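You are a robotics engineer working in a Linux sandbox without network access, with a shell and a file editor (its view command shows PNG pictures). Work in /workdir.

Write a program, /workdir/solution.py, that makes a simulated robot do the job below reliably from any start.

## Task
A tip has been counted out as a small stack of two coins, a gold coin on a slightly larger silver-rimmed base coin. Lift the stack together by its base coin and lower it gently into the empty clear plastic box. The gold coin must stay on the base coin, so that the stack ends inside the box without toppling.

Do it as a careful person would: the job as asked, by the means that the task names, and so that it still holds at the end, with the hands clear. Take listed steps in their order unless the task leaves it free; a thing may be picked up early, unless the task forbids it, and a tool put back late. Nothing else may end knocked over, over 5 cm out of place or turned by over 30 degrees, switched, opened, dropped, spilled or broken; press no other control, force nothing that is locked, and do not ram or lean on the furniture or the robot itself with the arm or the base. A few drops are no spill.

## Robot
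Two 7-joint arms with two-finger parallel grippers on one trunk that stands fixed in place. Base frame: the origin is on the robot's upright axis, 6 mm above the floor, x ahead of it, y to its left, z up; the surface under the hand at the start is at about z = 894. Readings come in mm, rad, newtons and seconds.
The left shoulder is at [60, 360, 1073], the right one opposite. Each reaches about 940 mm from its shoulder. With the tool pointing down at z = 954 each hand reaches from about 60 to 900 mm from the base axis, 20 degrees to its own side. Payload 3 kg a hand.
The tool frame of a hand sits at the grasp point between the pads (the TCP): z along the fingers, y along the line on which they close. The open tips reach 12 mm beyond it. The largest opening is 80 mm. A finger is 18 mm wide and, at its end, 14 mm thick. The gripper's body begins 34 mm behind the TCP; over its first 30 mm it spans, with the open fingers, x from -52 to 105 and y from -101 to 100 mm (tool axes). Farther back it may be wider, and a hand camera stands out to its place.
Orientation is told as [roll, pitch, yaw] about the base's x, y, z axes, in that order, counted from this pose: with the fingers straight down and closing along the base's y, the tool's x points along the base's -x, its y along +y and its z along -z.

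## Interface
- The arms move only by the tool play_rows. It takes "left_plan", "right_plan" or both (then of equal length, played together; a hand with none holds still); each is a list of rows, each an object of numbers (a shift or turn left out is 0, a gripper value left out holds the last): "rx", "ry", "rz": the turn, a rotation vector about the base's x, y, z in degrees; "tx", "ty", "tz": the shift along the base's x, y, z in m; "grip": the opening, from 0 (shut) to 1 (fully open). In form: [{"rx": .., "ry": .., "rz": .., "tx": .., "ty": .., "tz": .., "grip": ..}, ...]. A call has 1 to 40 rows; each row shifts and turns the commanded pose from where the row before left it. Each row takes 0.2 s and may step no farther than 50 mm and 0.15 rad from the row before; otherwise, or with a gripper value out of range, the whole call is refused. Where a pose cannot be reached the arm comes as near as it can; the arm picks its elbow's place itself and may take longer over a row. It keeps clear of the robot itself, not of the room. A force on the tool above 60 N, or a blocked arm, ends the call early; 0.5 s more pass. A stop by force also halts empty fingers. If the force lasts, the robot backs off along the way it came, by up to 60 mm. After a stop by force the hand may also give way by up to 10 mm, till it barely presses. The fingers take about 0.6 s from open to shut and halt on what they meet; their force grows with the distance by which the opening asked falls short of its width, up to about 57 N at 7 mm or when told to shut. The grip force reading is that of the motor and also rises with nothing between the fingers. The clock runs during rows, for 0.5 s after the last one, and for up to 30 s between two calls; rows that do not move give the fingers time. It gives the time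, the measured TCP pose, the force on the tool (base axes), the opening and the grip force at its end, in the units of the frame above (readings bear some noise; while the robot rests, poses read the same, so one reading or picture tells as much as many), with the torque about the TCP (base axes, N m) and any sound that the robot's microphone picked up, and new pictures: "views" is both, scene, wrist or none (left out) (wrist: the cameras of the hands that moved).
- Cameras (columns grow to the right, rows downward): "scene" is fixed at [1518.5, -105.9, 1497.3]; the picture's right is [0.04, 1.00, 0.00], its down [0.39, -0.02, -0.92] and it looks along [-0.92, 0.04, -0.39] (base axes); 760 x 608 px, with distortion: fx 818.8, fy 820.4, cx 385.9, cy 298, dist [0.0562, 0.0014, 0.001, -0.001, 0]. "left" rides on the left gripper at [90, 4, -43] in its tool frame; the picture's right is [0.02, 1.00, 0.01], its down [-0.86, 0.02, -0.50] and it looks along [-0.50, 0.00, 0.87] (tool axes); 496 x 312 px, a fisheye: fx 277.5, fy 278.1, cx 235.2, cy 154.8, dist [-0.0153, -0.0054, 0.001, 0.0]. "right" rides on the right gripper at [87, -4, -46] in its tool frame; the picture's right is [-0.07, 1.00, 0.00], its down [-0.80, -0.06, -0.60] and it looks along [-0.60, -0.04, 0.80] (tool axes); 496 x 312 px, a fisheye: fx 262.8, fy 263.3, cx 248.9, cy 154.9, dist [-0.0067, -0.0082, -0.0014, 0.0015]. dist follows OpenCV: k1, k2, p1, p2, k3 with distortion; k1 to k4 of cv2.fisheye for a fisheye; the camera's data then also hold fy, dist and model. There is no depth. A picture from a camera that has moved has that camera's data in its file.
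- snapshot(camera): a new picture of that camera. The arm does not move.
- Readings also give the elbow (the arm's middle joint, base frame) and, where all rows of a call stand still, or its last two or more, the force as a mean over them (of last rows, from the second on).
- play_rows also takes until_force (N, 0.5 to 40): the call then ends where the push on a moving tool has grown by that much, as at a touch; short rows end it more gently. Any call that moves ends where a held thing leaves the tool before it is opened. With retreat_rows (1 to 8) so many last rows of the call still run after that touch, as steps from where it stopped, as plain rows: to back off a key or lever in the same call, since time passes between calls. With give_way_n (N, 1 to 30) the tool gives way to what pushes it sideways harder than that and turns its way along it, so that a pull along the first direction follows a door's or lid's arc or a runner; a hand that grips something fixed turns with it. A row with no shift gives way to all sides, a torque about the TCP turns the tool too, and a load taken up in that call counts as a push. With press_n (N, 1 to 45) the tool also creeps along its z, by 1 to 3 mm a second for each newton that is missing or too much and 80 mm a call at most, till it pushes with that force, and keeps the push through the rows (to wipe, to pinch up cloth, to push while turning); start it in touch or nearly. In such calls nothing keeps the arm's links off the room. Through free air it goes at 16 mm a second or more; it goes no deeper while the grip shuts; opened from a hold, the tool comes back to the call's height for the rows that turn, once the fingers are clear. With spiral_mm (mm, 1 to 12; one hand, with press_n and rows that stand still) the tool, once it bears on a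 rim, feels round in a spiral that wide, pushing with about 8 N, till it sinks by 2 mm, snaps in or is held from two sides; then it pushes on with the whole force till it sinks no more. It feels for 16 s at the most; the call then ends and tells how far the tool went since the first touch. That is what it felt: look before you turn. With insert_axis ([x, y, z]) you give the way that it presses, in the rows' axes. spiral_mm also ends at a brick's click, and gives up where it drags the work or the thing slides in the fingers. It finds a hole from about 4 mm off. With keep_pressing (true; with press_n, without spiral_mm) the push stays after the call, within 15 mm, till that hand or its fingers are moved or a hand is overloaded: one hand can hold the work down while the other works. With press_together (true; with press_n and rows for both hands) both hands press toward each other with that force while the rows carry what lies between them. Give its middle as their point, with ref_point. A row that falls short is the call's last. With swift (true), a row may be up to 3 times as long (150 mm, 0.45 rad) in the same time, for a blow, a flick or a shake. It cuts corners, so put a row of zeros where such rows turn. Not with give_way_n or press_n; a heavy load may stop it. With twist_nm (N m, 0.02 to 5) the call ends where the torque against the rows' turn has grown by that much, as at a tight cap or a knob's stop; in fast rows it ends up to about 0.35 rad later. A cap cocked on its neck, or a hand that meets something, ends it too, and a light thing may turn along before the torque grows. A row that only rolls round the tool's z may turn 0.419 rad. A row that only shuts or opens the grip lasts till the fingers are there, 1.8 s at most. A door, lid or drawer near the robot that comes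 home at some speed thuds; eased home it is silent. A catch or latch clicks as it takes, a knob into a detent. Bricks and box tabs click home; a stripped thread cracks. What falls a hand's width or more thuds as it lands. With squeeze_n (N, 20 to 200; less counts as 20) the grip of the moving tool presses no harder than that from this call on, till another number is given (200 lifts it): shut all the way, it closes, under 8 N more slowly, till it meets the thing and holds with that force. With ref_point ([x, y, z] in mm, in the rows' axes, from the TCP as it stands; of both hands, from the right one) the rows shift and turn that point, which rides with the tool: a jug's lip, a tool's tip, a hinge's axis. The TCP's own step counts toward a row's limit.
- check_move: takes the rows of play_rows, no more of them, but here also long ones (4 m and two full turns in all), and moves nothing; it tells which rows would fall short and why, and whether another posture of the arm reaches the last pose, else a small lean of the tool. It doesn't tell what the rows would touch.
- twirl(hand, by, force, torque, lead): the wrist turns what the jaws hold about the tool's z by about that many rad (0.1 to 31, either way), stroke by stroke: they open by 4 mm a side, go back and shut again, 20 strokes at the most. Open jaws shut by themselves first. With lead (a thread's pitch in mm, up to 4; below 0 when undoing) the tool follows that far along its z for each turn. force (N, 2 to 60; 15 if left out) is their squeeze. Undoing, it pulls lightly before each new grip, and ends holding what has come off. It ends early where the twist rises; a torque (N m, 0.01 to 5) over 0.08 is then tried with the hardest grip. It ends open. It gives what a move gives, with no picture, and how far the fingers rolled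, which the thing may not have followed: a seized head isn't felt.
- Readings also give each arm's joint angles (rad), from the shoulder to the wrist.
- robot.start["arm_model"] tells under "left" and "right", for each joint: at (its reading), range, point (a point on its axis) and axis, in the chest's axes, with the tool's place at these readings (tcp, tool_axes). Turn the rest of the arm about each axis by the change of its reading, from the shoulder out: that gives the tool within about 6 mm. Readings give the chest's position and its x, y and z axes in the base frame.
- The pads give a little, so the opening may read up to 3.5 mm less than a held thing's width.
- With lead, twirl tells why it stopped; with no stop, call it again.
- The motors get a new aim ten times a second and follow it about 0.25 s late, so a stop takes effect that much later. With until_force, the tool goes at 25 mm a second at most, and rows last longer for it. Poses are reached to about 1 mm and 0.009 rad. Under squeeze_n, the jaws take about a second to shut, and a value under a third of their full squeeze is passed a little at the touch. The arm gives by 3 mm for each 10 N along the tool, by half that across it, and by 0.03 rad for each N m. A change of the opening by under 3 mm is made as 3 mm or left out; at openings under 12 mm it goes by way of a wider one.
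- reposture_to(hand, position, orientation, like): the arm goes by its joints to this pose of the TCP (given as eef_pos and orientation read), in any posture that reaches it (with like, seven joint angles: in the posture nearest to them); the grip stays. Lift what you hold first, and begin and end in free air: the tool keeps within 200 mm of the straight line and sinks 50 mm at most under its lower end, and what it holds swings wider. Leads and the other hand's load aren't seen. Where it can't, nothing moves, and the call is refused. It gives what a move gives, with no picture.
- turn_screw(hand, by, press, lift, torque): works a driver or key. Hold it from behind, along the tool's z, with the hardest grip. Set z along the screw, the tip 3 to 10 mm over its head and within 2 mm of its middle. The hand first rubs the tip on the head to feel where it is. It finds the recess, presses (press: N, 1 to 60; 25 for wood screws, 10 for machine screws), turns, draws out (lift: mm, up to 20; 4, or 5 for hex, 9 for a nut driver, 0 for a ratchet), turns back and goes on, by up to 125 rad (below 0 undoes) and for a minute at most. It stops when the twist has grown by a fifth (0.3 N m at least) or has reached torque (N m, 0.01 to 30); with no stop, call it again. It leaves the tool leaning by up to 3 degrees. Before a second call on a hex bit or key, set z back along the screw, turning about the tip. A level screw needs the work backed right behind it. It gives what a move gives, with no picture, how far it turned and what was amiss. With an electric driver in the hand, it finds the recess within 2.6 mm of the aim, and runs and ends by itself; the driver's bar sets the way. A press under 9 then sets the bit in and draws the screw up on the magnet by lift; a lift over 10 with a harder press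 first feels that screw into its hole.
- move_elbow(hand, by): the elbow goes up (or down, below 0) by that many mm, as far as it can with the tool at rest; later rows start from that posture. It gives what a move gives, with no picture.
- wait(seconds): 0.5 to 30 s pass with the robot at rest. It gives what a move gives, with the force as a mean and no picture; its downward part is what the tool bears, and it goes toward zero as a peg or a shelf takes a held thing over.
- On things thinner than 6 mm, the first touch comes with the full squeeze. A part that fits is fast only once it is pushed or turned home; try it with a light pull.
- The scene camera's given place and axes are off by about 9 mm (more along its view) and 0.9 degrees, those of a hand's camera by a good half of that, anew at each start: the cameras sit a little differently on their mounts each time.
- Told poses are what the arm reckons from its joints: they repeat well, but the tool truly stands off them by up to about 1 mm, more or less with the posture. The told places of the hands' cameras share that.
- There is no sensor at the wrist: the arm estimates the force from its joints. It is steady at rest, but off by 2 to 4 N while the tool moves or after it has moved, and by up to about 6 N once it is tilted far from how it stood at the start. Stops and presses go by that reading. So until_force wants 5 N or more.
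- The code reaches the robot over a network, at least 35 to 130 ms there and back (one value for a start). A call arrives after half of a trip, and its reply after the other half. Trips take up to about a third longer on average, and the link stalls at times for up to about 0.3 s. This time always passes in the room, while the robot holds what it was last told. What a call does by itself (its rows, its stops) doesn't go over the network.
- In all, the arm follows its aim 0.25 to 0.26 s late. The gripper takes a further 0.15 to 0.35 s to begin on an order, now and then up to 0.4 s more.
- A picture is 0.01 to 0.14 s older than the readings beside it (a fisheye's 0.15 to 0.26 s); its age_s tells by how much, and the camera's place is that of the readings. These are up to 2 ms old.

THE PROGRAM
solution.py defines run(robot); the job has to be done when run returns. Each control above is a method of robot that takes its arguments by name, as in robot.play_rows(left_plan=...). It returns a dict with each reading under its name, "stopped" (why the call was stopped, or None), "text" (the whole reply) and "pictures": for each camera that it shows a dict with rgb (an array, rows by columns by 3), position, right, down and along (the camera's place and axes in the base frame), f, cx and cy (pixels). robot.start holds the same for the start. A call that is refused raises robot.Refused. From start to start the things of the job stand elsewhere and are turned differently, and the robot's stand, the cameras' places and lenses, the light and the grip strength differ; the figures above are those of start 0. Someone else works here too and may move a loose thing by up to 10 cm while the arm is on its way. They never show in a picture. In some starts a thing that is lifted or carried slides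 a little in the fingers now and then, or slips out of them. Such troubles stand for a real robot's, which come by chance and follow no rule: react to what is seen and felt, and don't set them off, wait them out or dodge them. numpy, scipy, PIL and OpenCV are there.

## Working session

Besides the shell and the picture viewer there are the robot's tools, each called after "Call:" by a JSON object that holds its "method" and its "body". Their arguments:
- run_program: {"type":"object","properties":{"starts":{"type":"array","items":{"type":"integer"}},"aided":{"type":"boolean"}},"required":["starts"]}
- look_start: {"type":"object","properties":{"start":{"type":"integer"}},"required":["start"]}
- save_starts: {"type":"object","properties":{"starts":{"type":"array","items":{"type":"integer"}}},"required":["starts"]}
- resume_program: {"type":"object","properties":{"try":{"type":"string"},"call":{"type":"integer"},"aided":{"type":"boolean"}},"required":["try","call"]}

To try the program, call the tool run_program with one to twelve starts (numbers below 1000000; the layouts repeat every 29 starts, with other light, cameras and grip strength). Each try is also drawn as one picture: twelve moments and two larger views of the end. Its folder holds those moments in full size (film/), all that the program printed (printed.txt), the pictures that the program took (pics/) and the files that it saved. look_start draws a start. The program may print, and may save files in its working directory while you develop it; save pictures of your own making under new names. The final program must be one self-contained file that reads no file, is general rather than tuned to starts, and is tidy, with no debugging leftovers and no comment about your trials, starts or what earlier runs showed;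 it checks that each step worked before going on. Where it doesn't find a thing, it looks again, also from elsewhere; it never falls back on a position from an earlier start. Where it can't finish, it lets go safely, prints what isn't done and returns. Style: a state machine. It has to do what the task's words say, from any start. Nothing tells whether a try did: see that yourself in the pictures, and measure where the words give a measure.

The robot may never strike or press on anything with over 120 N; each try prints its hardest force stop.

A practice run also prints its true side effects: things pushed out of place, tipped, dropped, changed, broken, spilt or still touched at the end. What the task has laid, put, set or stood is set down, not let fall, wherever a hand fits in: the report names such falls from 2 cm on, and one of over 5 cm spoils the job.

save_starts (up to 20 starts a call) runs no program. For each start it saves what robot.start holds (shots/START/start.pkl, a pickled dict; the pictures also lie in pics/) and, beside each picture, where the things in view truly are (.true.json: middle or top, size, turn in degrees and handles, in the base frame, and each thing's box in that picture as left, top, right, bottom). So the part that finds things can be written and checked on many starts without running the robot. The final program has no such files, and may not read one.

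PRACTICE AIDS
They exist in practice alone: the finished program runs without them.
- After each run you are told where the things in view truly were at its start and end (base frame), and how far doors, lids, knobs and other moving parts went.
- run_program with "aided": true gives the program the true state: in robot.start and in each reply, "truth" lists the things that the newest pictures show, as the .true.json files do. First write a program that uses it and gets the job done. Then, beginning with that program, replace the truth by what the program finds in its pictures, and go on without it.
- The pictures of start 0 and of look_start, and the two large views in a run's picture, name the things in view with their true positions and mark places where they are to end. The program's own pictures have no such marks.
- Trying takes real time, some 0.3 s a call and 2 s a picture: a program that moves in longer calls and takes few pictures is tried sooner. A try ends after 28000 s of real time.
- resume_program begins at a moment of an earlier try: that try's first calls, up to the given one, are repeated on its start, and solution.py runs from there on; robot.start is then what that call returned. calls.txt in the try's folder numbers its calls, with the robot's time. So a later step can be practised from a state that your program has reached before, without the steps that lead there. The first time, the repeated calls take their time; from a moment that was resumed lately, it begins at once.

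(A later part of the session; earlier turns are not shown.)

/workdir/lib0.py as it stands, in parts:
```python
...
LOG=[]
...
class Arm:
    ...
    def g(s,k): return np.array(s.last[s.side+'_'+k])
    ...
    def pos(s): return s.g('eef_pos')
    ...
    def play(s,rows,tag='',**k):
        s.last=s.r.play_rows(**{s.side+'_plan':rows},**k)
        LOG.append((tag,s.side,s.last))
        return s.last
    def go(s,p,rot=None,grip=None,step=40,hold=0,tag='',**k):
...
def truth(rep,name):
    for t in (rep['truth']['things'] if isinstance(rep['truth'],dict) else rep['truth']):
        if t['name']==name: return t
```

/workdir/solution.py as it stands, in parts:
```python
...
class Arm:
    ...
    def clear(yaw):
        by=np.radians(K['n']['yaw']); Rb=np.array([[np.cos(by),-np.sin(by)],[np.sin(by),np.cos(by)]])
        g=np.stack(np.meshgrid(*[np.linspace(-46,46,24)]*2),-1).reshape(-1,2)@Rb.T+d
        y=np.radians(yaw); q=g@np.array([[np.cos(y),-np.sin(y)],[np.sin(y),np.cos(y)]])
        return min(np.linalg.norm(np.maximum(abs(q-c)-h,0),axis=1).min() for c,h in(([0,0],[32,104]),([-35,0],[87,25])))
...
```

View /workdir/v/m.png

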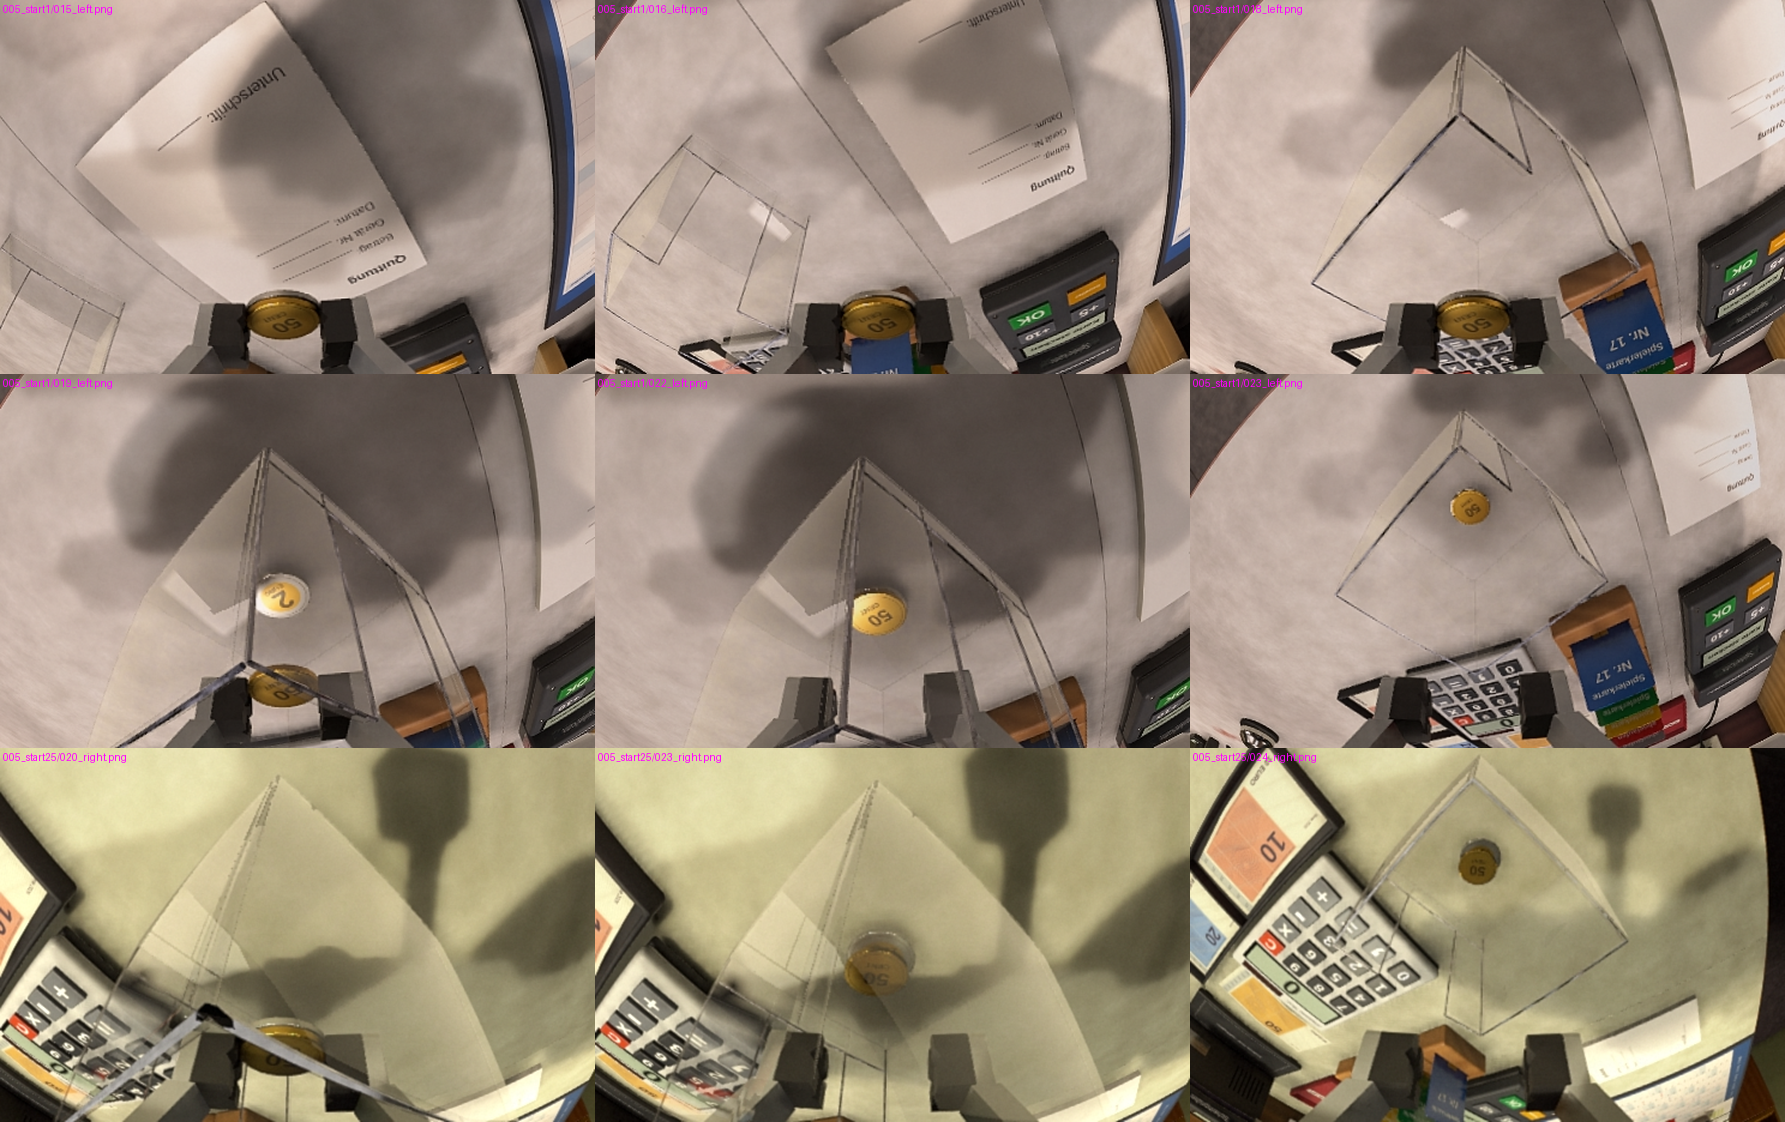

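```bash
cd /workdir; cp solution.py collect.py; cat lib0.py > solution.py; cat >> solution.py <<'E'
def run(robot):
    K={}
    def upd(r):
        for n in('two euro coin','fifty cent coin','note box'):
            t=truth(r,n) if r.get('truth') else None
            if t: K[n[0]]=t
        LOG.clear()
        return r
    upd(robot.start)
    C=lambda:np.array(K['t']['centre'][:2]); G=lambda:np.array(K['f']['centre'][:2])
    T=K['n']['foot_top_z'][0]
    a=Arm(robot,'left'); o=Arm(robot,'right')
    o.go([380,-480,1250]); a.last=o.last
    P=C()+[-110,0]
    def pick(p,yaw,sq,h=20):
        a.go([*p,T+h+8],yaw,grip=50,hold=1)
        a.go([*p,T+h-3],yaw,hold=1)
        a.go([*p,T+5],yaw,step=1,until_force=5)
        a.play([{'grip':0}]+[{'tx':0}]*2,squeeze_n=sq)
    pick(C(),0,20,26)
    out=[]
    conds=[(20,30,51),(20,80,51),(45,30,51),(20,30,41),(20,28,51),(20,30,105)]
    sq=20
    for i in range(108):
        _,op,h=conds[i%6]
        a.go([*a.pos[:2],T+30],step=10)
        upd(a.go([*P,T+h],0,step=15,hold=2,views='wrist'))
        pre=(float(a.g('grip_width')),K['t']['tilt'],(G()-C()).tolist(),K['t']['centre'][2]-T,float(a.pos[2]-T))
        upd(a.play([{'grip':op/80}]+[{'tx':0}]*3,views='wrist'))
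        d=G()-C()
        out.append(((sq,op,h),pre,d.tolist(),(C()-P).tolist(),K['f']['tilt'],K['t']['tilt']))
        pickle.dump(out,open('drops.pkl','wb'))
        sq=conds[(i+1)%6][0]
        wrap=lambda y:(y+90)%180-90
        ang=np.degrees(np.arctan2(d[1],d[0]))
        if np.linalg.norm(d)>12:
            pick(G()+d/np.linalg.norm(d)*2,wrap(ang),20)
            upd(a.go([*a.pos[:2],T+25],step=10,views='wrist'))
            q=C()+a.pos[:2]-G()
            a.go([*q,T+20],step=10,hold=1); a.go([*q,T+8],step=1,until_force=5)
            upd(a.play([{'grip':.5}]+[{'tx':0}]*2,views='wrist'))
        elif abs(d[0])>1:
            pick((C()+G())/2,wrap(ang),20)
            upd(a.play([{'grip':.5}]+[{'tx':0}]*2,views='wrist'))
        a.go([*a.pos[:2],T+30])
        pick(C(),0,sq)
E
```

```text
(no output)
```

Call:
{"method": "run_program", "body": {"starts": [14,25], "aided": true}}

```text
start 14: the program ran to its end; ended at 2334 s after 1407 calls; force stops 0; side effects: tub coin is still touched; tub coin is still touched; picture: runs/006_start14/film.png
truly, at the start (base frame, mm): two euro coin middle [692.0, 72.0, 913.0], turned -93.0 degrees; note box middle [653.0, -225.0, 950.0], turned 142.0 degrees; fifty cent coin middle [692.0, 72.0, 916.0], turned -93.0 degrees; receipt pad middle [692.0, 72.0, 909.0], turned -93.0 degrees; player card middle [789.0, -80.0, 954.0], turned -93.0 degrees; player card middle [825.0, -82.0, 954.0], turned -93.0 degrees; ok key middle [853.0, 38.0, 940.0], slid to -0.0 (shut 0.0, open 2.0); pay out key middle [855.0, 90.0, 940.0], slid to -0.0 (shut 0.0, open 2.0)
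truly, at the end (base frame, mm): two euro coin middle [582.0, 73.0, 908.0], turned -103.0 degrees; note box middle [653.0, -225.0, 950.0], turned 142.0 degrees; fifty cent coin middle [584.0, 73.0, 910.0], turned -131.0 degrees; receipt pad middle [707.0, 42.0, 909.0], turned -73.0 degrees; player card middle [789.0, -80.0, 954.0], turned -93.0 degrees; ok key middle [853.0, 38.0, 940.0], slid to -0.0 (shut 0.0, open 2.0); pay out key middle [855.0, 90.0, 940.0], slid to -0.0 (shut 0.0, open 2.0); player card middle [825.0, -82.0, 954.0], turned -93.0 degrees; plus ten key middle [890.0, 36.0, 940.0], slid to -0.0 (shut 0.0, open 2.0); plus five key middle [893.0, 88.0, 940.0], slid to -0.0 (shut 0.0, open 2.0); card rack middle [859.0, -83.0, 919.0], turned -93.0 degrees; player card middle [861.0, -83.0, 954.0], turned -93.0 degrees; zero key middle [813.0, -182.0, 926.0], slid to -0.0 (shut 0.0, open 2.0); card terminal middle [922.0, 61.0, 934.0], turned -93.0 degrees; player card middle [897.0, -85.0, 954.0], turned -93.0 degrees; one key middle [838.0, -184.0, 926.0], slid to -0.0 (shut 0.0, open 2.0)
truly, parts that move: ok key slides from 0 (shut) to 2 (open) mm: -0 at the start, -0 to -0 on the way, -0 at the end; pay out key slides from 0 (shut) to 2 (open) mm: -0 at the start, -0 to -0 on the way, -0 at the end; plus ten key slides from 0 (shut) to 2 (open) mm: -0 at the start, -0 to -0 on the way, -0 at the end; plus five key slides from 0 (shut) to 2 (open) mm: -0 at the start, -0 to -0 on the way, -0 at the end; zero key slides from 0 (shut) to 2 (open) mm: -0 at the start, -0 to -0 on the way, -0 at the end; one key slides from 0 (shut) to 2 (open) mm: -0 at the start, -0 to -0 on the way, -0 at the end; comma key slides from 0 (shut) to 2 (open) mm: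 -0 at the start, -0 to -0 on the way, -0 at the end

start 25: the program ran to its end; ended at 1979 s after 1311 calls; force stops 0; side effects: tub coin is still touched; tub coin is still touched; picture: runs/006_start25/film.png
truly, at the start (base frame, mm): two euro coin middle [668.0, 30.0, 905.0], turned -97.0 degrees; note box middle [672.0, -259.0, 942.0], turned 6.0 degrees; plus key middle [762.0, -315.0, 918.0], slid to -0.0 (shut 0.0, open 2.0); equals key middle [765.0, -287.0, 918.0], slid to -0.0 (shut 0.0, open 2.0); ten euro banknote middle [786.0, -385.0, 903.0], its own corners [[720.0, -413.0, 903.0], [846.0, -424.0, 903.0], [852.0, -357.0, 903.0], [726.0, -346.0, 903.0]], 100% lying open; minus key middle [788.0, -318.0, 918.0], slid to -0.0 (shut 0.0, open 2.0); fifty cent coin middle [668.0, 30.0, 908.0], turned -97.0 degrees; comma key middle [769.0, -259.0, 918.0], slid to -0.0 (shut 0.0, open 2.0); receipt pad middle [668.0, 30.0, 901.0], turned -97.0 degrees; three key middle [791.0, -290.0, 918.0], slid to -0.0 (shut 0.0, open 2.0); times key middle [814.0, -321.0, 918.0], slid to -0.0 (shut 0.0, open 2.0); zero key middle [772.0, -231.0, 918.0], slid to -0.0 (shut 0.0, open 2.0); two key middle [794.0, -262.0, 918.0], slid to -0.0 (shut 0.0, open 2.0); six key middle [817.0, -293.0, 918.0], slid to -0.0 (shut 0.0, open 2.0); one key middle [798.0, -234.0, 918.0], slid to -0.0 (shut 0.0, open 2.0); clear key middle [840.0, -324.0, 918.0], slid to -0.0 (shut 0.0, open 2.0)
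truly, at the end (base frame, mm): two euro coin middle [559.0, 30.0, 900.0], turned -157.0 degrees; note box middle [672.0, -259.0, 942.0], turned 6.0 degrees; fifty cent coin middle [558.0, 30.0, 902.0], turned 86.0 degrees; receipt pad middle [678.0, 48.0, 901.0], turned -115.0 degrees; ok key middle [826.0, -14.0, 932.0], slid to -0.0 (shut 0.0, open 2.0); pay out key middle [832.0, 38.0, 932.0], slid to -0.0 (shut 0.0, open 2.0); plus ten key middle [864.0, -18.0, 932.0], slid to -0.0 (shut 0.0, open 2.0); player card middle [830.0, -118.0, 946.0], turned -97.0 degrees; plus five key middle [870.0, 33.0, 932.0], slid to -0.0 (shut 0.0, open 2.0); zero key middle [772.0, -231.0, 918.0], slid to -0.0 (shut 0.0, open 2.0); player card middle [866.0, -122.0, 946.0], turned -97.0 degrees; card terminal middle [897.0, 4.0, 926.0], turned -97.0 degrees; one key middle [798.0, -234.0, 918.0], slid to -0.0 (shut 0.0, open 2.0); comma key middle [769.0, -259.0, 918.0], slid to -0.0 (shut 0.0, open 2.0); card rack middle [900.0, -126.0, 911.0], turned -97.0 degrees; two key middle [794.0, -262.0, 918.0], slid to -0.0 (shut 0.0, open 2.0)
truly, parts that move: plus key slides from 0 (shut) to 2 (open) mm: -0 at the start, -0 to -0 on the way, -0 at the end; equals key slides from 0 (shut) to 2 (open) mm: -0 at the start, -0 to -0 on the way, -0 at the end; minus key slides from 0 (shut) to 2 (open) mm: -0 at the start, -0 to -0 on the way, -0 at the end; comma key slides from 0 (shut) to 2 (open) mm: -0 at the start, -0 to -0 on the way, -0 at the end; three key slides from 0 (shut) to 2 (open) mm: -0 at the start, -0 to -0 on the way, -0 at the end; times key slides from 0 (shut) to 2 (open) mm: -0 at the start, -0 to -0 on the way, -0 at the end; zero key slides from 0 (shut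) to 2 (open) mm: -0 at the start, -0 to -0 on the way, -0 at the end; two key slides from 0 (shut) to 2 (open) mm: -0 at the start, -0 to -0 on the way, -0 at the end
```

```bash
cd /workdir; cp solution.py droptest.py; cat > drops.py <<'E'
import pickle,sys,numpy as np,collections
for d in sys.argv[1:]:
    D=collections.defaultdict(list)
    for c,pre,off,sh,tf,tt in pickle.load(open(d+'/drops.pkl','rb')):
        D[c].append('%.0f'%np.hypot(*off)+('' if pre[0]>22 else 'x')+(f't{pre[1]}' if pre[1] else ''))
        w=pre[0]; D[c,'w']=[str(w)]
    for c,v in D.items(): print(d,c,' '.join(v))
E
python drops.py runs/006_start*
```

```text
runs/006_start14 (20, 30, 51) 1 2 25t5 26t1 28t1 1 20t1 15 3 2 4 50 1 8 3t1 2 0 3
runs/006_start14 ((20, 30, 51), 'w') 24.4
runs/006_start14 (20, 80, 51) 5t1 4 26 25t1 29 3 1 2 11 1 14 1t1 2 12 8t1 1 1 7
runs/006_start14 ((20, 80, 51), 'w') 24.4
runs/006_start14 (45, 30, 51) 13 25t1 25 28t1 30 2 3 4 16 1 4t1 5 4 7 5t1 5 1 27
runs/006_start14 ((45, 30, 51), 'w') 23.9
runs/006_start14 (20, 30, 41) 2 26 25t1 29 28 2 2 16t1 1 0 6t1 11 22 13 18 6 3 26
runs/006_start14 ((20, 30, 41), 'w') 24.4
runs/006_start14 (20, 28, 51) 4 26 25t1 29 29 1 2 24x 1 4 6 18t1 15t1 2 1 6 2t1 1
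runs/006_start14 ((20, 28, 51), 'w') 24.4
runs/006_start14 (20, 30, 105) 1 22t1 25 27 19 17 4 2t1 4 26 11 0t1 6t1 4 2t1 21 5 2
runs/006_start14 ((20, 30, 105), 'w') 24.4
runs/006_start25 (20, 30, 51) 100 8 2 11t1 24x 28t180 6x 20 8t180 5t169 5 8 1 13 7 1 28 25t163
runs/006_start25 ((20, 30, 51), 'w') 24.2
runs/006_start25 (20, 80, 51) 111t1 8 1 15 20 6x 6x 1 9t180 33t180 6 9t1 3 21 4 0 1 6t180
runs/006_start25 ((20, 80, 51), 'w') 24.2
runs/006_start25 (45, 30, 51) 1 3 0 4 9t6 6x 4 1 11t180 10 7 14 2 5t1 14 3 1 9t179
runs/006_start25 ((45, 30, 51), 'w') 24.4
runs/006_start25 (20, 30, 41) 0 1 1 4 4t180 6x 4 3 7t180 14 6 1 1t1 4 1 3 1 14t180
runs/006_start25 ((20, 30, 41), 'w') 24.4
runs/006_start25 (20, 28, 51) 3 0 1 4 4t180 6x 9 7 8t180 3 11 0 0 6 1 9 7 1t180
runs/006_start25 ((20, 28, 51), 'w') 24.4
runs/006_start25 (20, 30, 105) 9 1 5 23t3 2t180 6x 20t3 10 12t180 2t1 10 1 1 6 1 10t5 10t1 1t180
runs/006_start25 ((20, 30, 105), 'w') 24.4
```

```bash
cd /workdir; python - <<'E'
import pickle,numpy as np,collections,glob
D=collections.defaultdict(list);E=collections.defaultdict(list)
for d in glob.glob('runs/006*'):
    for c,pre,off,sh,tf,tt in pickle.load(open(d+'/drops.pkl','rb')):
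        if pre[0]>22 and np.hypot(*pre[2])<2.5 and pre[1]%180<3 and pre[3]>20:
            D[c].append('%d,%d'%tuple(off)); E[tuple(np.abs(pre[2]))].append(int(np.hypot(*off)))
for c,v in D.items(): print(c,' '.join(v))
for c,v in E.items(): print(c,sorted(v))
E
python -c "import mujoco"; ls runs/006_start14/pics | sed -n 20,24p
```

```text
(45, 30, 51) 1,0 0,0 -2,-4 1,0 10,-1 0,-2 -2,5 -2,2 0,1 -2,1 -3,0 3,2 1,-1 -3,-2 5,0 -4,-1 4,3 0,1
(20, 30, 41) 0,0 0,-1 0,-1 -2,-2 0,-1 0,-1 -4,1 1,0 -3,0 1,1 -2,0 0,2 8,-14 1,0 0,0 -6,0 -3,-1 24,-9
(20, 28, 51) -3,1 0,0 1,0 -7,2 -3,-1 0,0 0,0 0,-1 7,1 0,-1 -4,0 -1,0 -2,-1 1,1 4,-1 15,1 -1,2 0,-1 1,0
(20, 30, 105) 1,-1 -5,2 -1,1 -1,1 1,0 -1,0 2,-19 2,-17 -3,2 -1,2 4,1 0,0 -6,1 -3,2 2,1 -5,0 2,1
(20, 30, 51) 2,0 -5,0 0,-1 9,9 1,0 -1,1 2,0 -1,0 -3,20 -3,-1 -3,-2 -1,0 1,2 0,0
(20, 80, 51) 0,-1 1,0 0,-3 0,0 1,0 3,-5 -5,0 4,0 -1,-3 1,0 1,2 0,-1 -5,13 1,0 -2,0 -7,-3 1,0 0,-1
(np.float64(1.0), np.float64(0.0)) [0, 0, 0, 1, 1, 1, 1, 1, 1, 1, 1, 1, 1, 1, 2, 2, 2, 2, 2, 3, 3, 3, 4, 4, 4, 5, 5, 20]
(np.float64(0.0), np.float64(0.0)) [0, 0, 0, 0, 0, 1, 1, 1, 1, 1, 1, 1, 1, 1, 1, 1, 1, 1, 1, 1, 1, 1, 2, 2, 2, 2, 2, 2, 2, 3, 3, 3, 3, 3, 5, 6, 10, 19, 25]
(np.float64(2.0), np.float64(0.0)) [1, 1, 1, 2, 3, 4, 4, 4, 5, 5, 5, 6, 7, 7, 12, 13, 16]
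(np.float64(2.0), np.float64(1.0)) [1, 2, 7]
(np.float64(0.0), np.float64(1.0)) [0, 1, 1, 2, 4, 5, 15, 17]
(np.float64(1.0), np.float64(1.0)) [1, 1, 1, 2, 3, 3, 3, 3, 5]
036_left.png
043_left.json
043_left.png
046_left.json
046_left.png
```

```bash
cd /workdir; cat > dropbody.py <<'E'
def run(robot):
    K={}
    def upd(r):
        for n in('two euro coin','fifty cent coin','note box','receipt pad'):
            t=truth(r,n) if r.get('truth') else None
            if t: K[n[0]]=t
        LOG.clear()
        return r
    upd(robot.start)
    C=lambda:np.array(K['t']['centre'][:2]); G=lambda:np.array(K['f']['centre'][:2])
    T=K['n']['foot_top_z'][0]
    a=Arm(robot,'left'); o=Arm(robot,'right')
    o.go([380,-480,1250]); a.last=o.last
    upd(a.go([*C(),T+130],-50,hold=1,views='wrist'))
    def pick(p,yaw,op=36):
        z=min(K['t']['foot_top_z'][0],K['f']['foot_top_z'][0])+12
        a.go([*p,z+9],yaw,grip=op,hold=1)
        a.go([*p,z+3],yaw)
        a.go([*p,z-5],yaw,step=1.5,until_force=5)
        return upd(a.play([{'grip':0}],squeeze_n=20))
    def letgo():
        upd(a.play([{'grip':.4},{'tx':0},{'tz':.01}]))
    out=[]
    wrap=lambda y:(y+110)%180-110
    for i in range(N):
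        h,tilt,ax=conds[i%len(conds)]
        pick(C(),20)
        z0=a.pos[2]
        P=np.array(K['r']['centre'][:2])
        a.go([*a.pos[:2],T+26],step=10)
        upd(a.go([*P,T+18+h],Rot.from_euler(ax+'z',[tilt,20],degrees=True),step=15,hold=1))
        pre=(float(a.g('grip_width')),K['t']['tilt'],(G()-C()).tolist(),K['t']['centre'][2]-T,float(a.pos[2]-z0))
        upd(a.play([{'grip':30/80}]+[{'tx':0}]*1,views='wrist'))
        d=G()-C()
        out.append(((h,tilt,ax),pre,d.tolist(),(C()-P).tolist(),K['f']['tilt'],K['t']['tilt']))
        pickle.dump(out,open('drops.pkl','wb'))
        for _ in range(4):
            d=G()-C(); n=np.linalg.norm(d); ang=np.degrees(np.arctan2(d[1],d[0]))
            if n>11:
                pick(G()+d/n*4,wrap(ang))
                upd(a.go([*a.pos[:2],T+30],step=10,views='wrist'))
                q=C()+a.pos[:2]-G()
                a.go([*q,T+25],step=10,hold=1); a.go([*q,T+8],step=1.5,until_force=5); letgo()
            elif n>3:
                pick((C()+G())/2,wrap(ang+90),36+n); letgo()
            else: break
        else: return
        pick(C(),-70); letgo()
E
cat lib0.py dropbody.py > solution.py; cat >> solution.py <<'E'
N=48
conds=[(38,0,'y'),(38,0,'y'),(38,5,'y'),(38,5,'x'),(20,0,'y'),(38,0,'y')]
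E
cat > drops.py <<'E'
import pickle,sys,numpy as np,collections
D=collections.defaultdict(list)
for d in sys.argv[1:]:
    L=pickle.load(open(d+'/drops.pkl','rb'))
    for c,pre,off,sh,tf,tt in L:
        if pre[0]>23.5 and np.hypot(*pre[2])<2 and pre[3]>15: D[c].append('%.0f'%np.hypot(*off))
    for c in D: D[c].append('|')
for c,v in D.items(): print(c,' '.join(v))
E
```

```text
(no output)
```

Call:
{"method": "run_program", "body": {"starts": [0,12,14,17,22,25], "aided": true}}

```text
start 0: the program ran to its end; ended at 969 s after 583 calls; force stops 0; side effects: none; picture: runs/007_start0/film.png
truly, at the start (base frame, mm): two euro coin middle [656.0, 89.0, 901.0], turned -93.0 degrees; note box middle [584.0, -182.0, 938.0], turned -24.0 degrees; fifty cent coin middle [656.0, 89.0, 903.0], turned -93.0 degrees; receipt pad middle [656.0, 89.0, 897.0], turned -93.0 degrees; pay out key middle [820.0, 107.0, 927.0], slid to -0.0 (shut 0.0, open 2.0); plus key middle [782.0, -230.0, 913.0], slid to -0.0 (shut 0.0, open 2.0); ok key middle [817.0, 55.0, 927.0], slid to -0.0 (shut 0.0, open 2.0); equals key middle [784.0, -202.0, 913.0], slid to -0.0 (shut 0.0, open 2.0); ten euro banknote middle [799.0, -318.0, 899.0], its own corners [[735.0, -350.0, 898.0], [862.0, -353.0, 898.0], [864.0, -286.0, 898.0], [737.0, -283.0, 898.0]], 100% lying open; comma key middle [786.0, -174.0, 913.0], slid to -0.0 (shut 0.0, open 2.0); minus key middle [808.0, -232.0, 913.0], slid to -0.0 (shut 0.0, open 2.0); plus five key middle [857.0, 104.0, 927.0], slid to -0.0 (shut 0.0, open 2.0); three key middle [810.0, -204.0, 913.0], slid to -0.0 (shut 0.0, open 2.0); zero key middle [788.0, -147.0, 913.0], slid to -0.0 (shut 0.0, open 2.0); plus ten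 key middle [855.0, 53.0, 927.0], slid to -0.0 (shut 0.0, open 2.0); player card middle [793.0, -60.0, 942.0], turned -93.0 degrees
truly, at the end (base frame, mm): two euro coin middle [683.0, 57.0, 901.0], turned -82.0 degrees; note box middle [584.0, -182.0, 938.0], turned -24.0 degrees; fifty cent coin middle [683.0, 57.0, 903.0], turned -82.0 degrees; receipt pad middle [683.0, 58.0, 897.0], turned -93.0 degrees; ok key middle [817.0, 55.0, 927.0], slid to -0.0 (shut 0.0, open 2.0); pay out key middle [820.0, 107.0, 927.0], slid to -0.0 (shut 0.0, open 2.0); player card middle [793.0, -60.0, 942.0], turned -93.0 degrees; plus ten key middle [855.0, 53.0, 927.0], slid to -0.0 (shut 0.0, open 2.0); plus five key middle [857.0, 104.0, 927.0], slid to -0.0 (shut 0.0, open 2.0); player card middle [829.0, -62.0, 942.0], turned -93.0 degrees; card terminal middle [886.0, 77.0, 922.0], turned -93.0 degrees; card rack middle [863.0, -64.0, 907.0], turned -93.0 degrees; player card middle [865.0, -64.0, 942.0], turned -93.0 degrees; zero key middle [788.0, -147.0, 913.0], slid to -0.0 (shut 0.0, open 2.0); one key middle [814.0, -148.0, 913.0], slid to -0.0 (shut 0.0, open 2.0); player card middle [901.0, -66.0, 942.0], turned -93.0 degrees
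truly, parts that move: pay out key slides from 0 (shut) to 2 (open) mm: -0 at the start, -0 to -0 on the way, -0 at the end; plus key slides from 0 (shut) to 2 (open) mm: -0 at the start, -0 to -0 on the way, -0 at the end; ok key slides from 0 (shut) to 2 (open) mm: -0 at the start, -0 to -0 on the way, -0 at the end; equals key slides from 0 (shut) to 2 (open) mm: -0 at the start, -0 to -0 on the way, -0 at the end; comma key slides from 0 (shut) to 2 (open) mm: -0 at the start, -0 to -0 on the way, -0 at the end; minus key slides from 0 (shut) to 2 (open) mm: -0 at the start, -0 to -0 on the way, -0 at the end; plus five key slides from 0 (shut) to 2 (open) mm: -0 at the start, -0 to -0 on the way, -0 at the end; three key slides from 0 (shut) to 2 (open) mm: -0 at the start, -0 to -0 on the way, -0 at the end

start 12: the program ran to its end; ended at 921 s after 578 calls; force stops 0; side effects: none; picture: runs/007_start12/film.png
truly, at the start (base frame, mm): two euro coin middle [665.0, -17.0, 914.0], turned -96.0 degrees; note box middle [570.0, -257.0, 951.0], turned -4.0 degrees; fifty cent coin middle [665.0, -17.0, 916.0], turned -96.0 degrees; receipt pad middle [665.0, -17.0, 910.0], turned -96.0 degrees
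truly, at the end (base frame, mm): two euro coin middle [663.0, -6.0, 914.0], turned -103.0 degrees; note box middle [570.0, -257.0, 951.0], turned -4.0 degrees; fifty cent coin middle [663.0, -6.0, 916.0], turned -103.0 degrees; receipt pad middle [663.0, -7.0, 910.0], turned -99.0 degrees; pay out key middle [829.0, -9.0, 940.0], slid to -0.0 (shut 0.0, open 2.0); ok key middle [823.0, -60.0, 940.0], slid to -0.0 (shut 0.0, open 2.0); plus five key middle [866.0, -13.0, 940.0], slid to -0.0 (shut 0.0, open 2.0); plus ten key middle [861.0, -64.0, 940.0], slid to -0.0 (shut 0.0, open 2.0); player card middle [794.0, -174.0, 954.0], turned -96.0 degrees; player card middle [829.0, -178.0, 954.0], turned -96.0 degrees; card terminal middle [893.0, -42.0, 935.0], turned -96.0 degrees; card rack middle [863.0, -181.0, 920.0], turned -96.0 degrees; player card middle [865.0, -182.0, 954.0], turned -96.0 degrees; zero key middle [770.0, -278.0, 926.0], slid to -0.0 (shut 0.0, open 2.0); player card middle [901.0, -185.0, 954.0], turned -96.0 degrees; one key middle [796.0, -281.0, 926.0], slid to -0.0 (shut 0.0, open 2.0)
truly, parts that move: pay out key slides from 0 (shut) to 2 (open) mm: -0 at the start, -0 to -0 on the way, -0 at the end; ok key slides from 0 (shut) to 2 (open) mm: -0 at the start, -0 to -0 on the way, -0 at the end; plus five key slides from 0 (shut) to 2 (open) mm: -0 at the start, -0 to -0 on the way, -0 at the end; plus ten key slides from 0 (shut) to 2 (open) mm: -0 at the start, -0 to -0 on the way, -0 at the end; zero key slides from 0 (shut) to 2 (open) mm: -0 at the start, -0 to -0 on the way, -0 at the end; one key slides from 0 (shut) to 2 (open) mm: -0 at the start, -0 to -0 on the way, -0 at the end

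start 14: the program ran to its end; ended at 948 s after 578 calls; force stops 0; side effects: none; picture: runs/007_start14/film.png
truly, at the start (base frame, mm): two euro coin middle [692.0, 72.0, 913.0], turned -93.0 degrees; note box middle [653.0, -225.0, 950.0], turned 142.0 degrees; fifty cent coin middle [692.0, 72.0, 916.0], turned -93.0 degrees; receipt pad middle [692.0, 72.0, 909.0], turned -93.0 degrees; player card middle [789.0, -80.0, 954.0], turned -93.0 degrees; player card middle [825.0, -82.0, 954.0], turned -93.0 degrees; ok key middle [853.0, 38.0, 940.0], slid to -0.0 (shut 0.0, open 2.0); pay out key middle [855.0, 90.0, 940.0], slid to -0.0 (shut 0.0, open 2.0)
truly, at the end (base frame, mm): two euro coin middle [682.0, 75.0, 913.0], turned -92.0 degrees; note box middle [653.0, -225.0, 950.0], turned 142.0 degrees; fifty cent coin middle [682.0, 74.0, 916.0], turned -92.0 degrees; receipt pad middle [680.0, 74.0, 909.0], turned -93.0 degrees; pay out key middle [855.0, 90.0, 940.0], slid to -0.0 (shut 0.0, open 2.0); ok key middle [853.0, 38.0, 940.0], slid to -0.0 (shut 0.0, open 2.0); player card middle [789.0, -80.0, 954.0], turned -93.0 degrees; plus five key middle [893.0, 88.0, 940.0], slid to -0.0 (shut 0.0, open 2.0); plus ten key middle [890.0, 36.0, 940.0], slid to -0.0 (shut 0.0, open 2.0); player card middle [825.0, -82.0, 954.0], turned -93.0 degrees; card rack middle [859.0, -83.0, 919.0], turned -93.0 degrees; player card middle [861.0, -83.0, 954.0], turned -93.0 degrees; card terminal middle [922.0, 61.0, 934.0], turned -93.0 degrees; player card middle [897.0, -85.0, 954.0], turned -93.0 degrees; zero key middle [813.0, -182.0, 926.0], slid to -0.0 (shut 0.0, open 2.0); player card middle [933.0, -87.0, 954.0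], turned -93.0 degrees
truly, parts that move: ok key slides from 0 (shut) to 2 (open) mm: -0 at the start, -0 to -0 on the way, -0 at the end; pay out key slides from 0 (shut) to 2 (open) mm: -0 at the start, -0 to -0 on the way, -0 at the end; plus five key slides from 0 (shut) to 2 (open) mm: -0 at the start, -0 to -0 on the way, -0 at the end; plus ten key slides from 0 (shut) to 2 (open) mm: -0 at the start, -0 to -0 on the way, -0 at the end; zero key slides from 0 (shut) to 2 (open) mm: -0 at the start, -0 to -0 on the way, -0 at the end; one key slides from 0 (shut) to 2 (open) mm: -0 at the start, -0 to -0 on the way, -0 at the end

start 17: the program ran to its end; ended at 899 s after 588 calls; force stops 0; side effects: none; picture: runs/007_start17/film.png
truly, at the start (base frame, mm): two euro coin middle [658.0, 150.0, 904.0], turned -85.0 degrees; note box middle [565.0, -155.0, 940.0], turned -83.0 degrees; fifty cent coin middle [658.0, 150.0, 906.0], turned -85.0 degrees; receipt pad middle [658.0, 150.0, 899.0], turned -85.0 degrees; plus key middle [796.0, -170.0, 916.0], slid to -0.0 (shut 0.0, open 2.0)
truly, at the end (base frame, mm): two euro coin middle [635.0, 140.0, 904.0], turned -81.0 degrees; note box middle [565.0, -155.0, 940.0], turned -83.0 degrees; fifty cent coin middle [634.0, 140.0, 906.0], turned -79.0 degrees; receipt pad middle [636.0, 139.0, 899.0], turned -83.0 degrees; player card middle [767.0, 18.0, 944.0], turned -90.0 degrees; ok key middle [822.0, 138.0, 930.0], slid to -0.0 (shut 0.0, open 2.0); pay out key middle [817.0, 190.0, 930.0], slid to -0.0 (shut 0.0, open 2.0); player card middle [803.0, 18.0, 944.0], turned -90.0 degrees; plus ten key middle [860.0, 141.0, 930.0], slid to -0.0 (shut 0.0,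 open 2.0); plus five key middle [855.0, 193.0, 930.0], slid to -0.0 (shut 0.0, open 2.0); card rack middle [837.0, 18.0, 909.0], turned -90.0 degrees; player card middle [839.0, 18.0, 944.0], turned -90.0 degrees; card terminal middle [887.0, 169.0, 924.0], turned -85.0 degrees; player card middle [875.0, 18.0, 944.0], turned -90.0 degrees; zero key middle [791.0, -86.0, 916.0], slid to -0.0 (shut 0.0, open 2.0); one key middle [817.0, -84.0, 916.0], slid to -0.0 (shut 0.0, open 2.0)
truly, parts that move: plus key slides from 0 (shut) to 2 (open) mm: -0 at the start, -0 to -0 on the way, -0 at the end; ok key slides from 0 (shut) to 2 (open) mm: -0 at the start, -0 to -0 on the way, -0 at the end; pay out key slides from 0 (shut) to 2 (open) mm: -0 at the start, -0 to -0 on the way, -0 at the end; plus ten key slides from 0 (shut) to 2 (open) mm: -0 at the start, -0 to -0 on the way, -0 at the end; plus five key slides from 0 (shut) to 2 (open) mm: -0 at the start, -0 to -0 on the way, -0 at the end; zero key slides from 0 (shut) to 2 (open) mm: -0 at the start, -0 to -0 on the way, -0 at the end; one key slides from 0 (shut) to 2 (open) mm: -0 at the start, -0 to -0 on the way, -0 at the end

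start 22: the program ran to its end; ended at 962 s after 578 calls; force stops 0; side effects: none; picture: runs/007_start22/film.png
truly, at the start (base frame, mm): two euro coin middle [655.0, 54.0, 898.0], turned -95.0 degrees; note box middle [640.0, -232.0, 935.0], turned 150.0 degrees; fifty cent coin middle [655.0, 54.0, 900.0], turned -95.0 degrees; receipt pad middle [655.0, 54.0, 894.0], turned -95.0 degrees; plus key middle [760.0, -288.0, 910.0], slid to -0.0 (shut 0.0, open 2.0); pay out key middle [818.0, 66.0, 924.0], slid to -0.0 (shut 0.0, open 2.0); equals key middle [763.0, -260.0, 910.0], slid to -0.0 (shut 0.0, open 2.0); ok key middle [814.0, 15.0, 924.0], slid to -0.0 (shut 0.0, open 2.0); comma key middle [765.0, -232.0, 910.0], slid to -0.0 (shut 0.0, open 2.0); minus key middle [786.0, -290.0, 910.0], slid to -0.0 (shut 0.0, open 2.0); three key middle [789.0, -262.0, 910.0], slid to -0.0 (shut 0.0, open 2.0); ten euro banknote middle [787.0, -357.0, 895.0], its own corners [[722.0, -387.0, 895.0], [848.0, -394.0, 895.0], [852.0, -327.0, 895.0], [725.0, -320.0, 895.0]], 100% lying open; player card middle [786.0, -93.0, 939.0], turned -91.0 degrees; zero key middle [767.0, -204.0, 910.0], slid to -0.0 (shut 0.0, open 2.0); plus five key middle [856.0, 63.0, 924.0], slid to -0.0 (shut 0.0, open 2.0); two key middle [791.0, -234.0, 910.0], slid to -0.0 (shut 0.0, open 2.0)
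truly, at the end (base frame, mm): two euro coin middle [677.0, 59.0, 898.0], turned -104.0 degrees; note box middle [640.0, -232.0, 935.0], turned 150.0 degrees; fifty cent coin middle [677.0, 59.0, 900.0], turned -104.0 degrees; receipt pad middle [678.0, 59.0, 894.0], turned -97.0 degrees; pay out key middle [818.0, 66.0, 924.0], slid to -0.0 (shut 0.0, open 2.0); ok key middle [814.0, 15.0, 924.0], slid to -0.0 (shut 0.0, open 2.0); plus five key middle [856.0, 63.0, 924.0], slid to -0.0 (shut 0.0, open 2.0); plus ten key middle [852.0, 12.0, 924.0], slid to -0.0 (shut 0.0, open 2.0); player card middle [786.0, -93.0, 939.0], turned -91.0 degrees; player card middle [822.0, -94.0, 939.0], turned -91.0 degrees; card terminal middle [884.0, 35.0, 919.0], turned -95.0 degrees; card rack middle [856.0, -94.0, 904.0], turned -91.0 degrees; player card middle [858.0, -94.0, 939.0], turned -91.0 degrees; player card middle [894.0, -95.0, 939.0], turned -91.0 degrees; zero key middle [767.0, -204.0, 910.0], slid to -0.0 (shut 0.0, open 2.0); one key middle [793.0, -206.0, 910.0], slid to -0.0 (shut 0.0, open 2.0)
truly, parts that move: plus key slides from 0 (shut) to 2 (open) mm: -0 at the start, -0 to -0 on the way, -0 at the end; pay out key slides from 0 (shut) to 2 (open) mm: -0 at the start, -0 to -0 on the way, -0 at the end; equals key slides from 0 (shut) to 2 (open) mm: -0 at the start, -0 to -0 on the way, -0 at the end; ok key slides from 0 (shut) to 2 (open) mm: -0 at the start, -0 to -0 on the way, -0 at the end; comma key slides from 0 (shut) to 2 (open) mm: -0 at the start, -0 to -0 on the way, -0 at the end; minus key slides from 0 (shut) to 2 (open) mm: -0 at the start, -0 to -0 on the way, -0 at the end; three key slides from 0 (shut) to 2 (open) mm: -0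 at the start, -0 to -0 on the way, -0 at the end; zero key slides from 0 (shut) to 2 (open) mm: -0 at the start, -0 to -0 on the way, -0 at the end

start 25: the program ran to its end; ended at 916 s after 578 calls; force stops 0; side effects: none; picture: runs/007_start25/film.png
truly, at the start (base frame, mm): two euro coin middle [668.0, 30.0, 905.0], turned -97.0 degrees; note box middle [672.0, -259.0, 942.0], turned 6.0 degrees; plus key middle [762.0, -315.0, 918.0], slid to -0.0 (shut 0.0, open 2.0); equals key middle [765.0, -287.0, 918.0], slid to -0.0 (shut 0.0, open 2.0); ten euro banknote middle [786.0, -385.0, 903.0], its own corners [[720.0, -413.0, 903.0], [846.0, -424.0, 903.0], [852.0, -357.0, 903.0], [726.0, -346.0, 903.0]], 100% lying open; minus key middle [788.0, -318.0, 918.0], slid to -0.0 (shut 0.0, open 2.0); fifty cent coin middle [668.0, 30.0, 908.0], turned -97.0 degrees; comma key middle [769.0, -259.0, 918.0], slid to -0.0 (shut 0.0, open 2.0); receipt pad middle [668.0, 30.0, 901.0], turned -97.0 degrees; three key middle [791.0, -290.0, 918.0], slid to -0.0 (shut 0.0, open 2.0); times key middle [814.0, -321.0, 918.0], slid to -0.0 (shut 0.0, open 2.0); zero key middle [772.0, -231.0, 918.0], slid to -0.0 (shut 0.0, open 2.0); two key middle [794.0, -262.0, 918.0], slid to -0.0 (shut 0.0, open 2.0); six key middle [817.0, -293.0, 918.0], slid to -0.0 (shut 0.0, open 2.0); one key middle [798.0, -234.0, 918.0], slid to -0.0 (shut 0.0, open 2.0); clear key middle [840.0, -324.0, 918.0], slid to -0.0 (shut 0.0, open 2.0)
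truly, at the end (base frame, mm): two euro coin middle [669.0, 45.0, 905.0], turned -103.0 degrees; note box middle [672.0, -259.0, 942.0], turned 6.0 degrees; fifty cent coin middle [669.0, 45.0, 908.0], turned -104.0 degrees; receipt pad middle [669.0, 45.0, 901.0], turned -97.0 degrees; pay out key middle [832.0, 38.0, 932.0], slid to -0.0 (shut 0.0, open 2.0); ok key middle [826.0, -14.0, 932.0], slid to -0.0 (shut 0.0, open 2.0); plus five key middle [870.0, 33.0, 932.0], slid to -0.0 (shut 0.0, open 2.0); plus ten key middle [864.0, -18.0, 932.0], slid to -0.0 (shut 0.0, open 2.0); player card middle [830.0, -118.0, 946.0], turned -97.0 degrees; card terminal middle [897.0, 4.0, 926.0], turned -97.0 degrees; player card middle [866.0, -122.0, 946.0], turned -97.0 degrees; card rack middle [900.0, -126.0, 911.0], turned -97.0 degrees; player card middle [902.0, -126.0, 946.0], turned -97.0 degrees; zero key middle [772.0, -231.0, 918.0], slid to -0.0 (shut 0.0, open 2.0); one key middle [798.0, -234.0, 918.0], slid to -0.0 (shut 0.0, open 2.0); comma key middle [769.0, -259.0, 918.0], slid to -0.0 (shut 0.0, open 2.0)
truly, parts that move: plus key slides from 0 (shut) to 2 (open) mm: -0 at the start, -0 to -0 on the way, -0 at the end; equals key slides from 0 (shut) to 2 (open) mm: -0 at the start, -0 to -0 on the way, -0 at the end; minus key slides from 0 (shut) to 2 (open) mm: -0 at the start, -0 to -0 on the way, -0 at the end; comma key slides from 0 (shut) to 2 (open) mm: -0 at the start, -0 to -0 on the way, -0 at the end; three key slides from 0 (shut) to 2 (open) mm: -0 at the start, -0 to -0 on the way, -0 at the end; times key slides from 0 (shut) to 2 (open) mm: -0 at the start, -0 to -0 on the way, -0 at the end; zero key slides from 0 (shut) to 2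 (open) mm: -0 at the start, -0 to -0 on the way, -0 at the end; two key slides from 0 (shut) to 2 (open) mm: -0 at the start, -0 to -0 on the way, -0 at the end
```

```bash
cd /workdir; python drops.py runs/007_start*
```

```text
(38, 0, 'y') 0 0 1 0 1 1 0 1 0 0 0 1 0 0 0 0 1 1 0 1 0 0 0 0 | 0 0 1 1 0 0 0 0 1 0 0 0 0 0 1 0 1 0 0 1 1 0 0 0 | 0 0 0 0 0 0 0 0 0 1 0 1 0 0 0 0 1 1 0 0 0 0 0 0 | 0 0 0 1 1 0 1 0 1 1 0 0 0 1 1 0 0 0 0 0 0 0 0 | 0 0 1 0 1 1 0 0 1 0 0 0 1 1 0 1 0 0 1 1 0 0 1 0 | 0 1 0 0 1 0 1 0 0 1 0 0 1 1 1 0 0 0 1 1 0 0 1 0 |
(38, 5, 'y') 0 0 1 1 0 1 1 | 0 0 0 0 1 0 1 0 | 1 1 0 1 1 1 1 0 | 1 1 0 1 0 0 0 1 | 1 1 1 1 0 1 1 1 | 1 1 0 1 1 1 1 1 |
(38, 5, 'x') 1 1 1 0 1 0 1 0 | 0 1 1 0 1 1 1 0 | 1 0 0 0 0 1 0 0 | 0 0 0 1 1 0 1 | 0 0 1 1 1 1 1 0 | 1 0 0 0 1 0 1 1 |
(20, 0, 'y') 0 0 0 0 3 0 0 0 | 0 0 1 0 1 0 1 0 | 0 1 0 2 0 0 1 0 | 0 0 1 0 0 0 0 0 | 0 0 1 0 0 0 1 | 0 0 0 0 0 1 0 |
```

```bash
cd /workdir; cat lib0.py dropbody.py | sed "s/P=np.array(K\['r'\]\['centre'\]\[:2\])/P=np.array(K['r']['centre'][:2])+[-50,-130]/; s/T+18+h/T+12+h/" > solution.py; cat >> solution.py <<'E'
N=48
conds=[(38,0,'y'),(38,0,'y'),(38,5,'y'),(38,5,'x'),(20,0,'y'),(38,0,'y')]
E
```

```text
(no output)
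```

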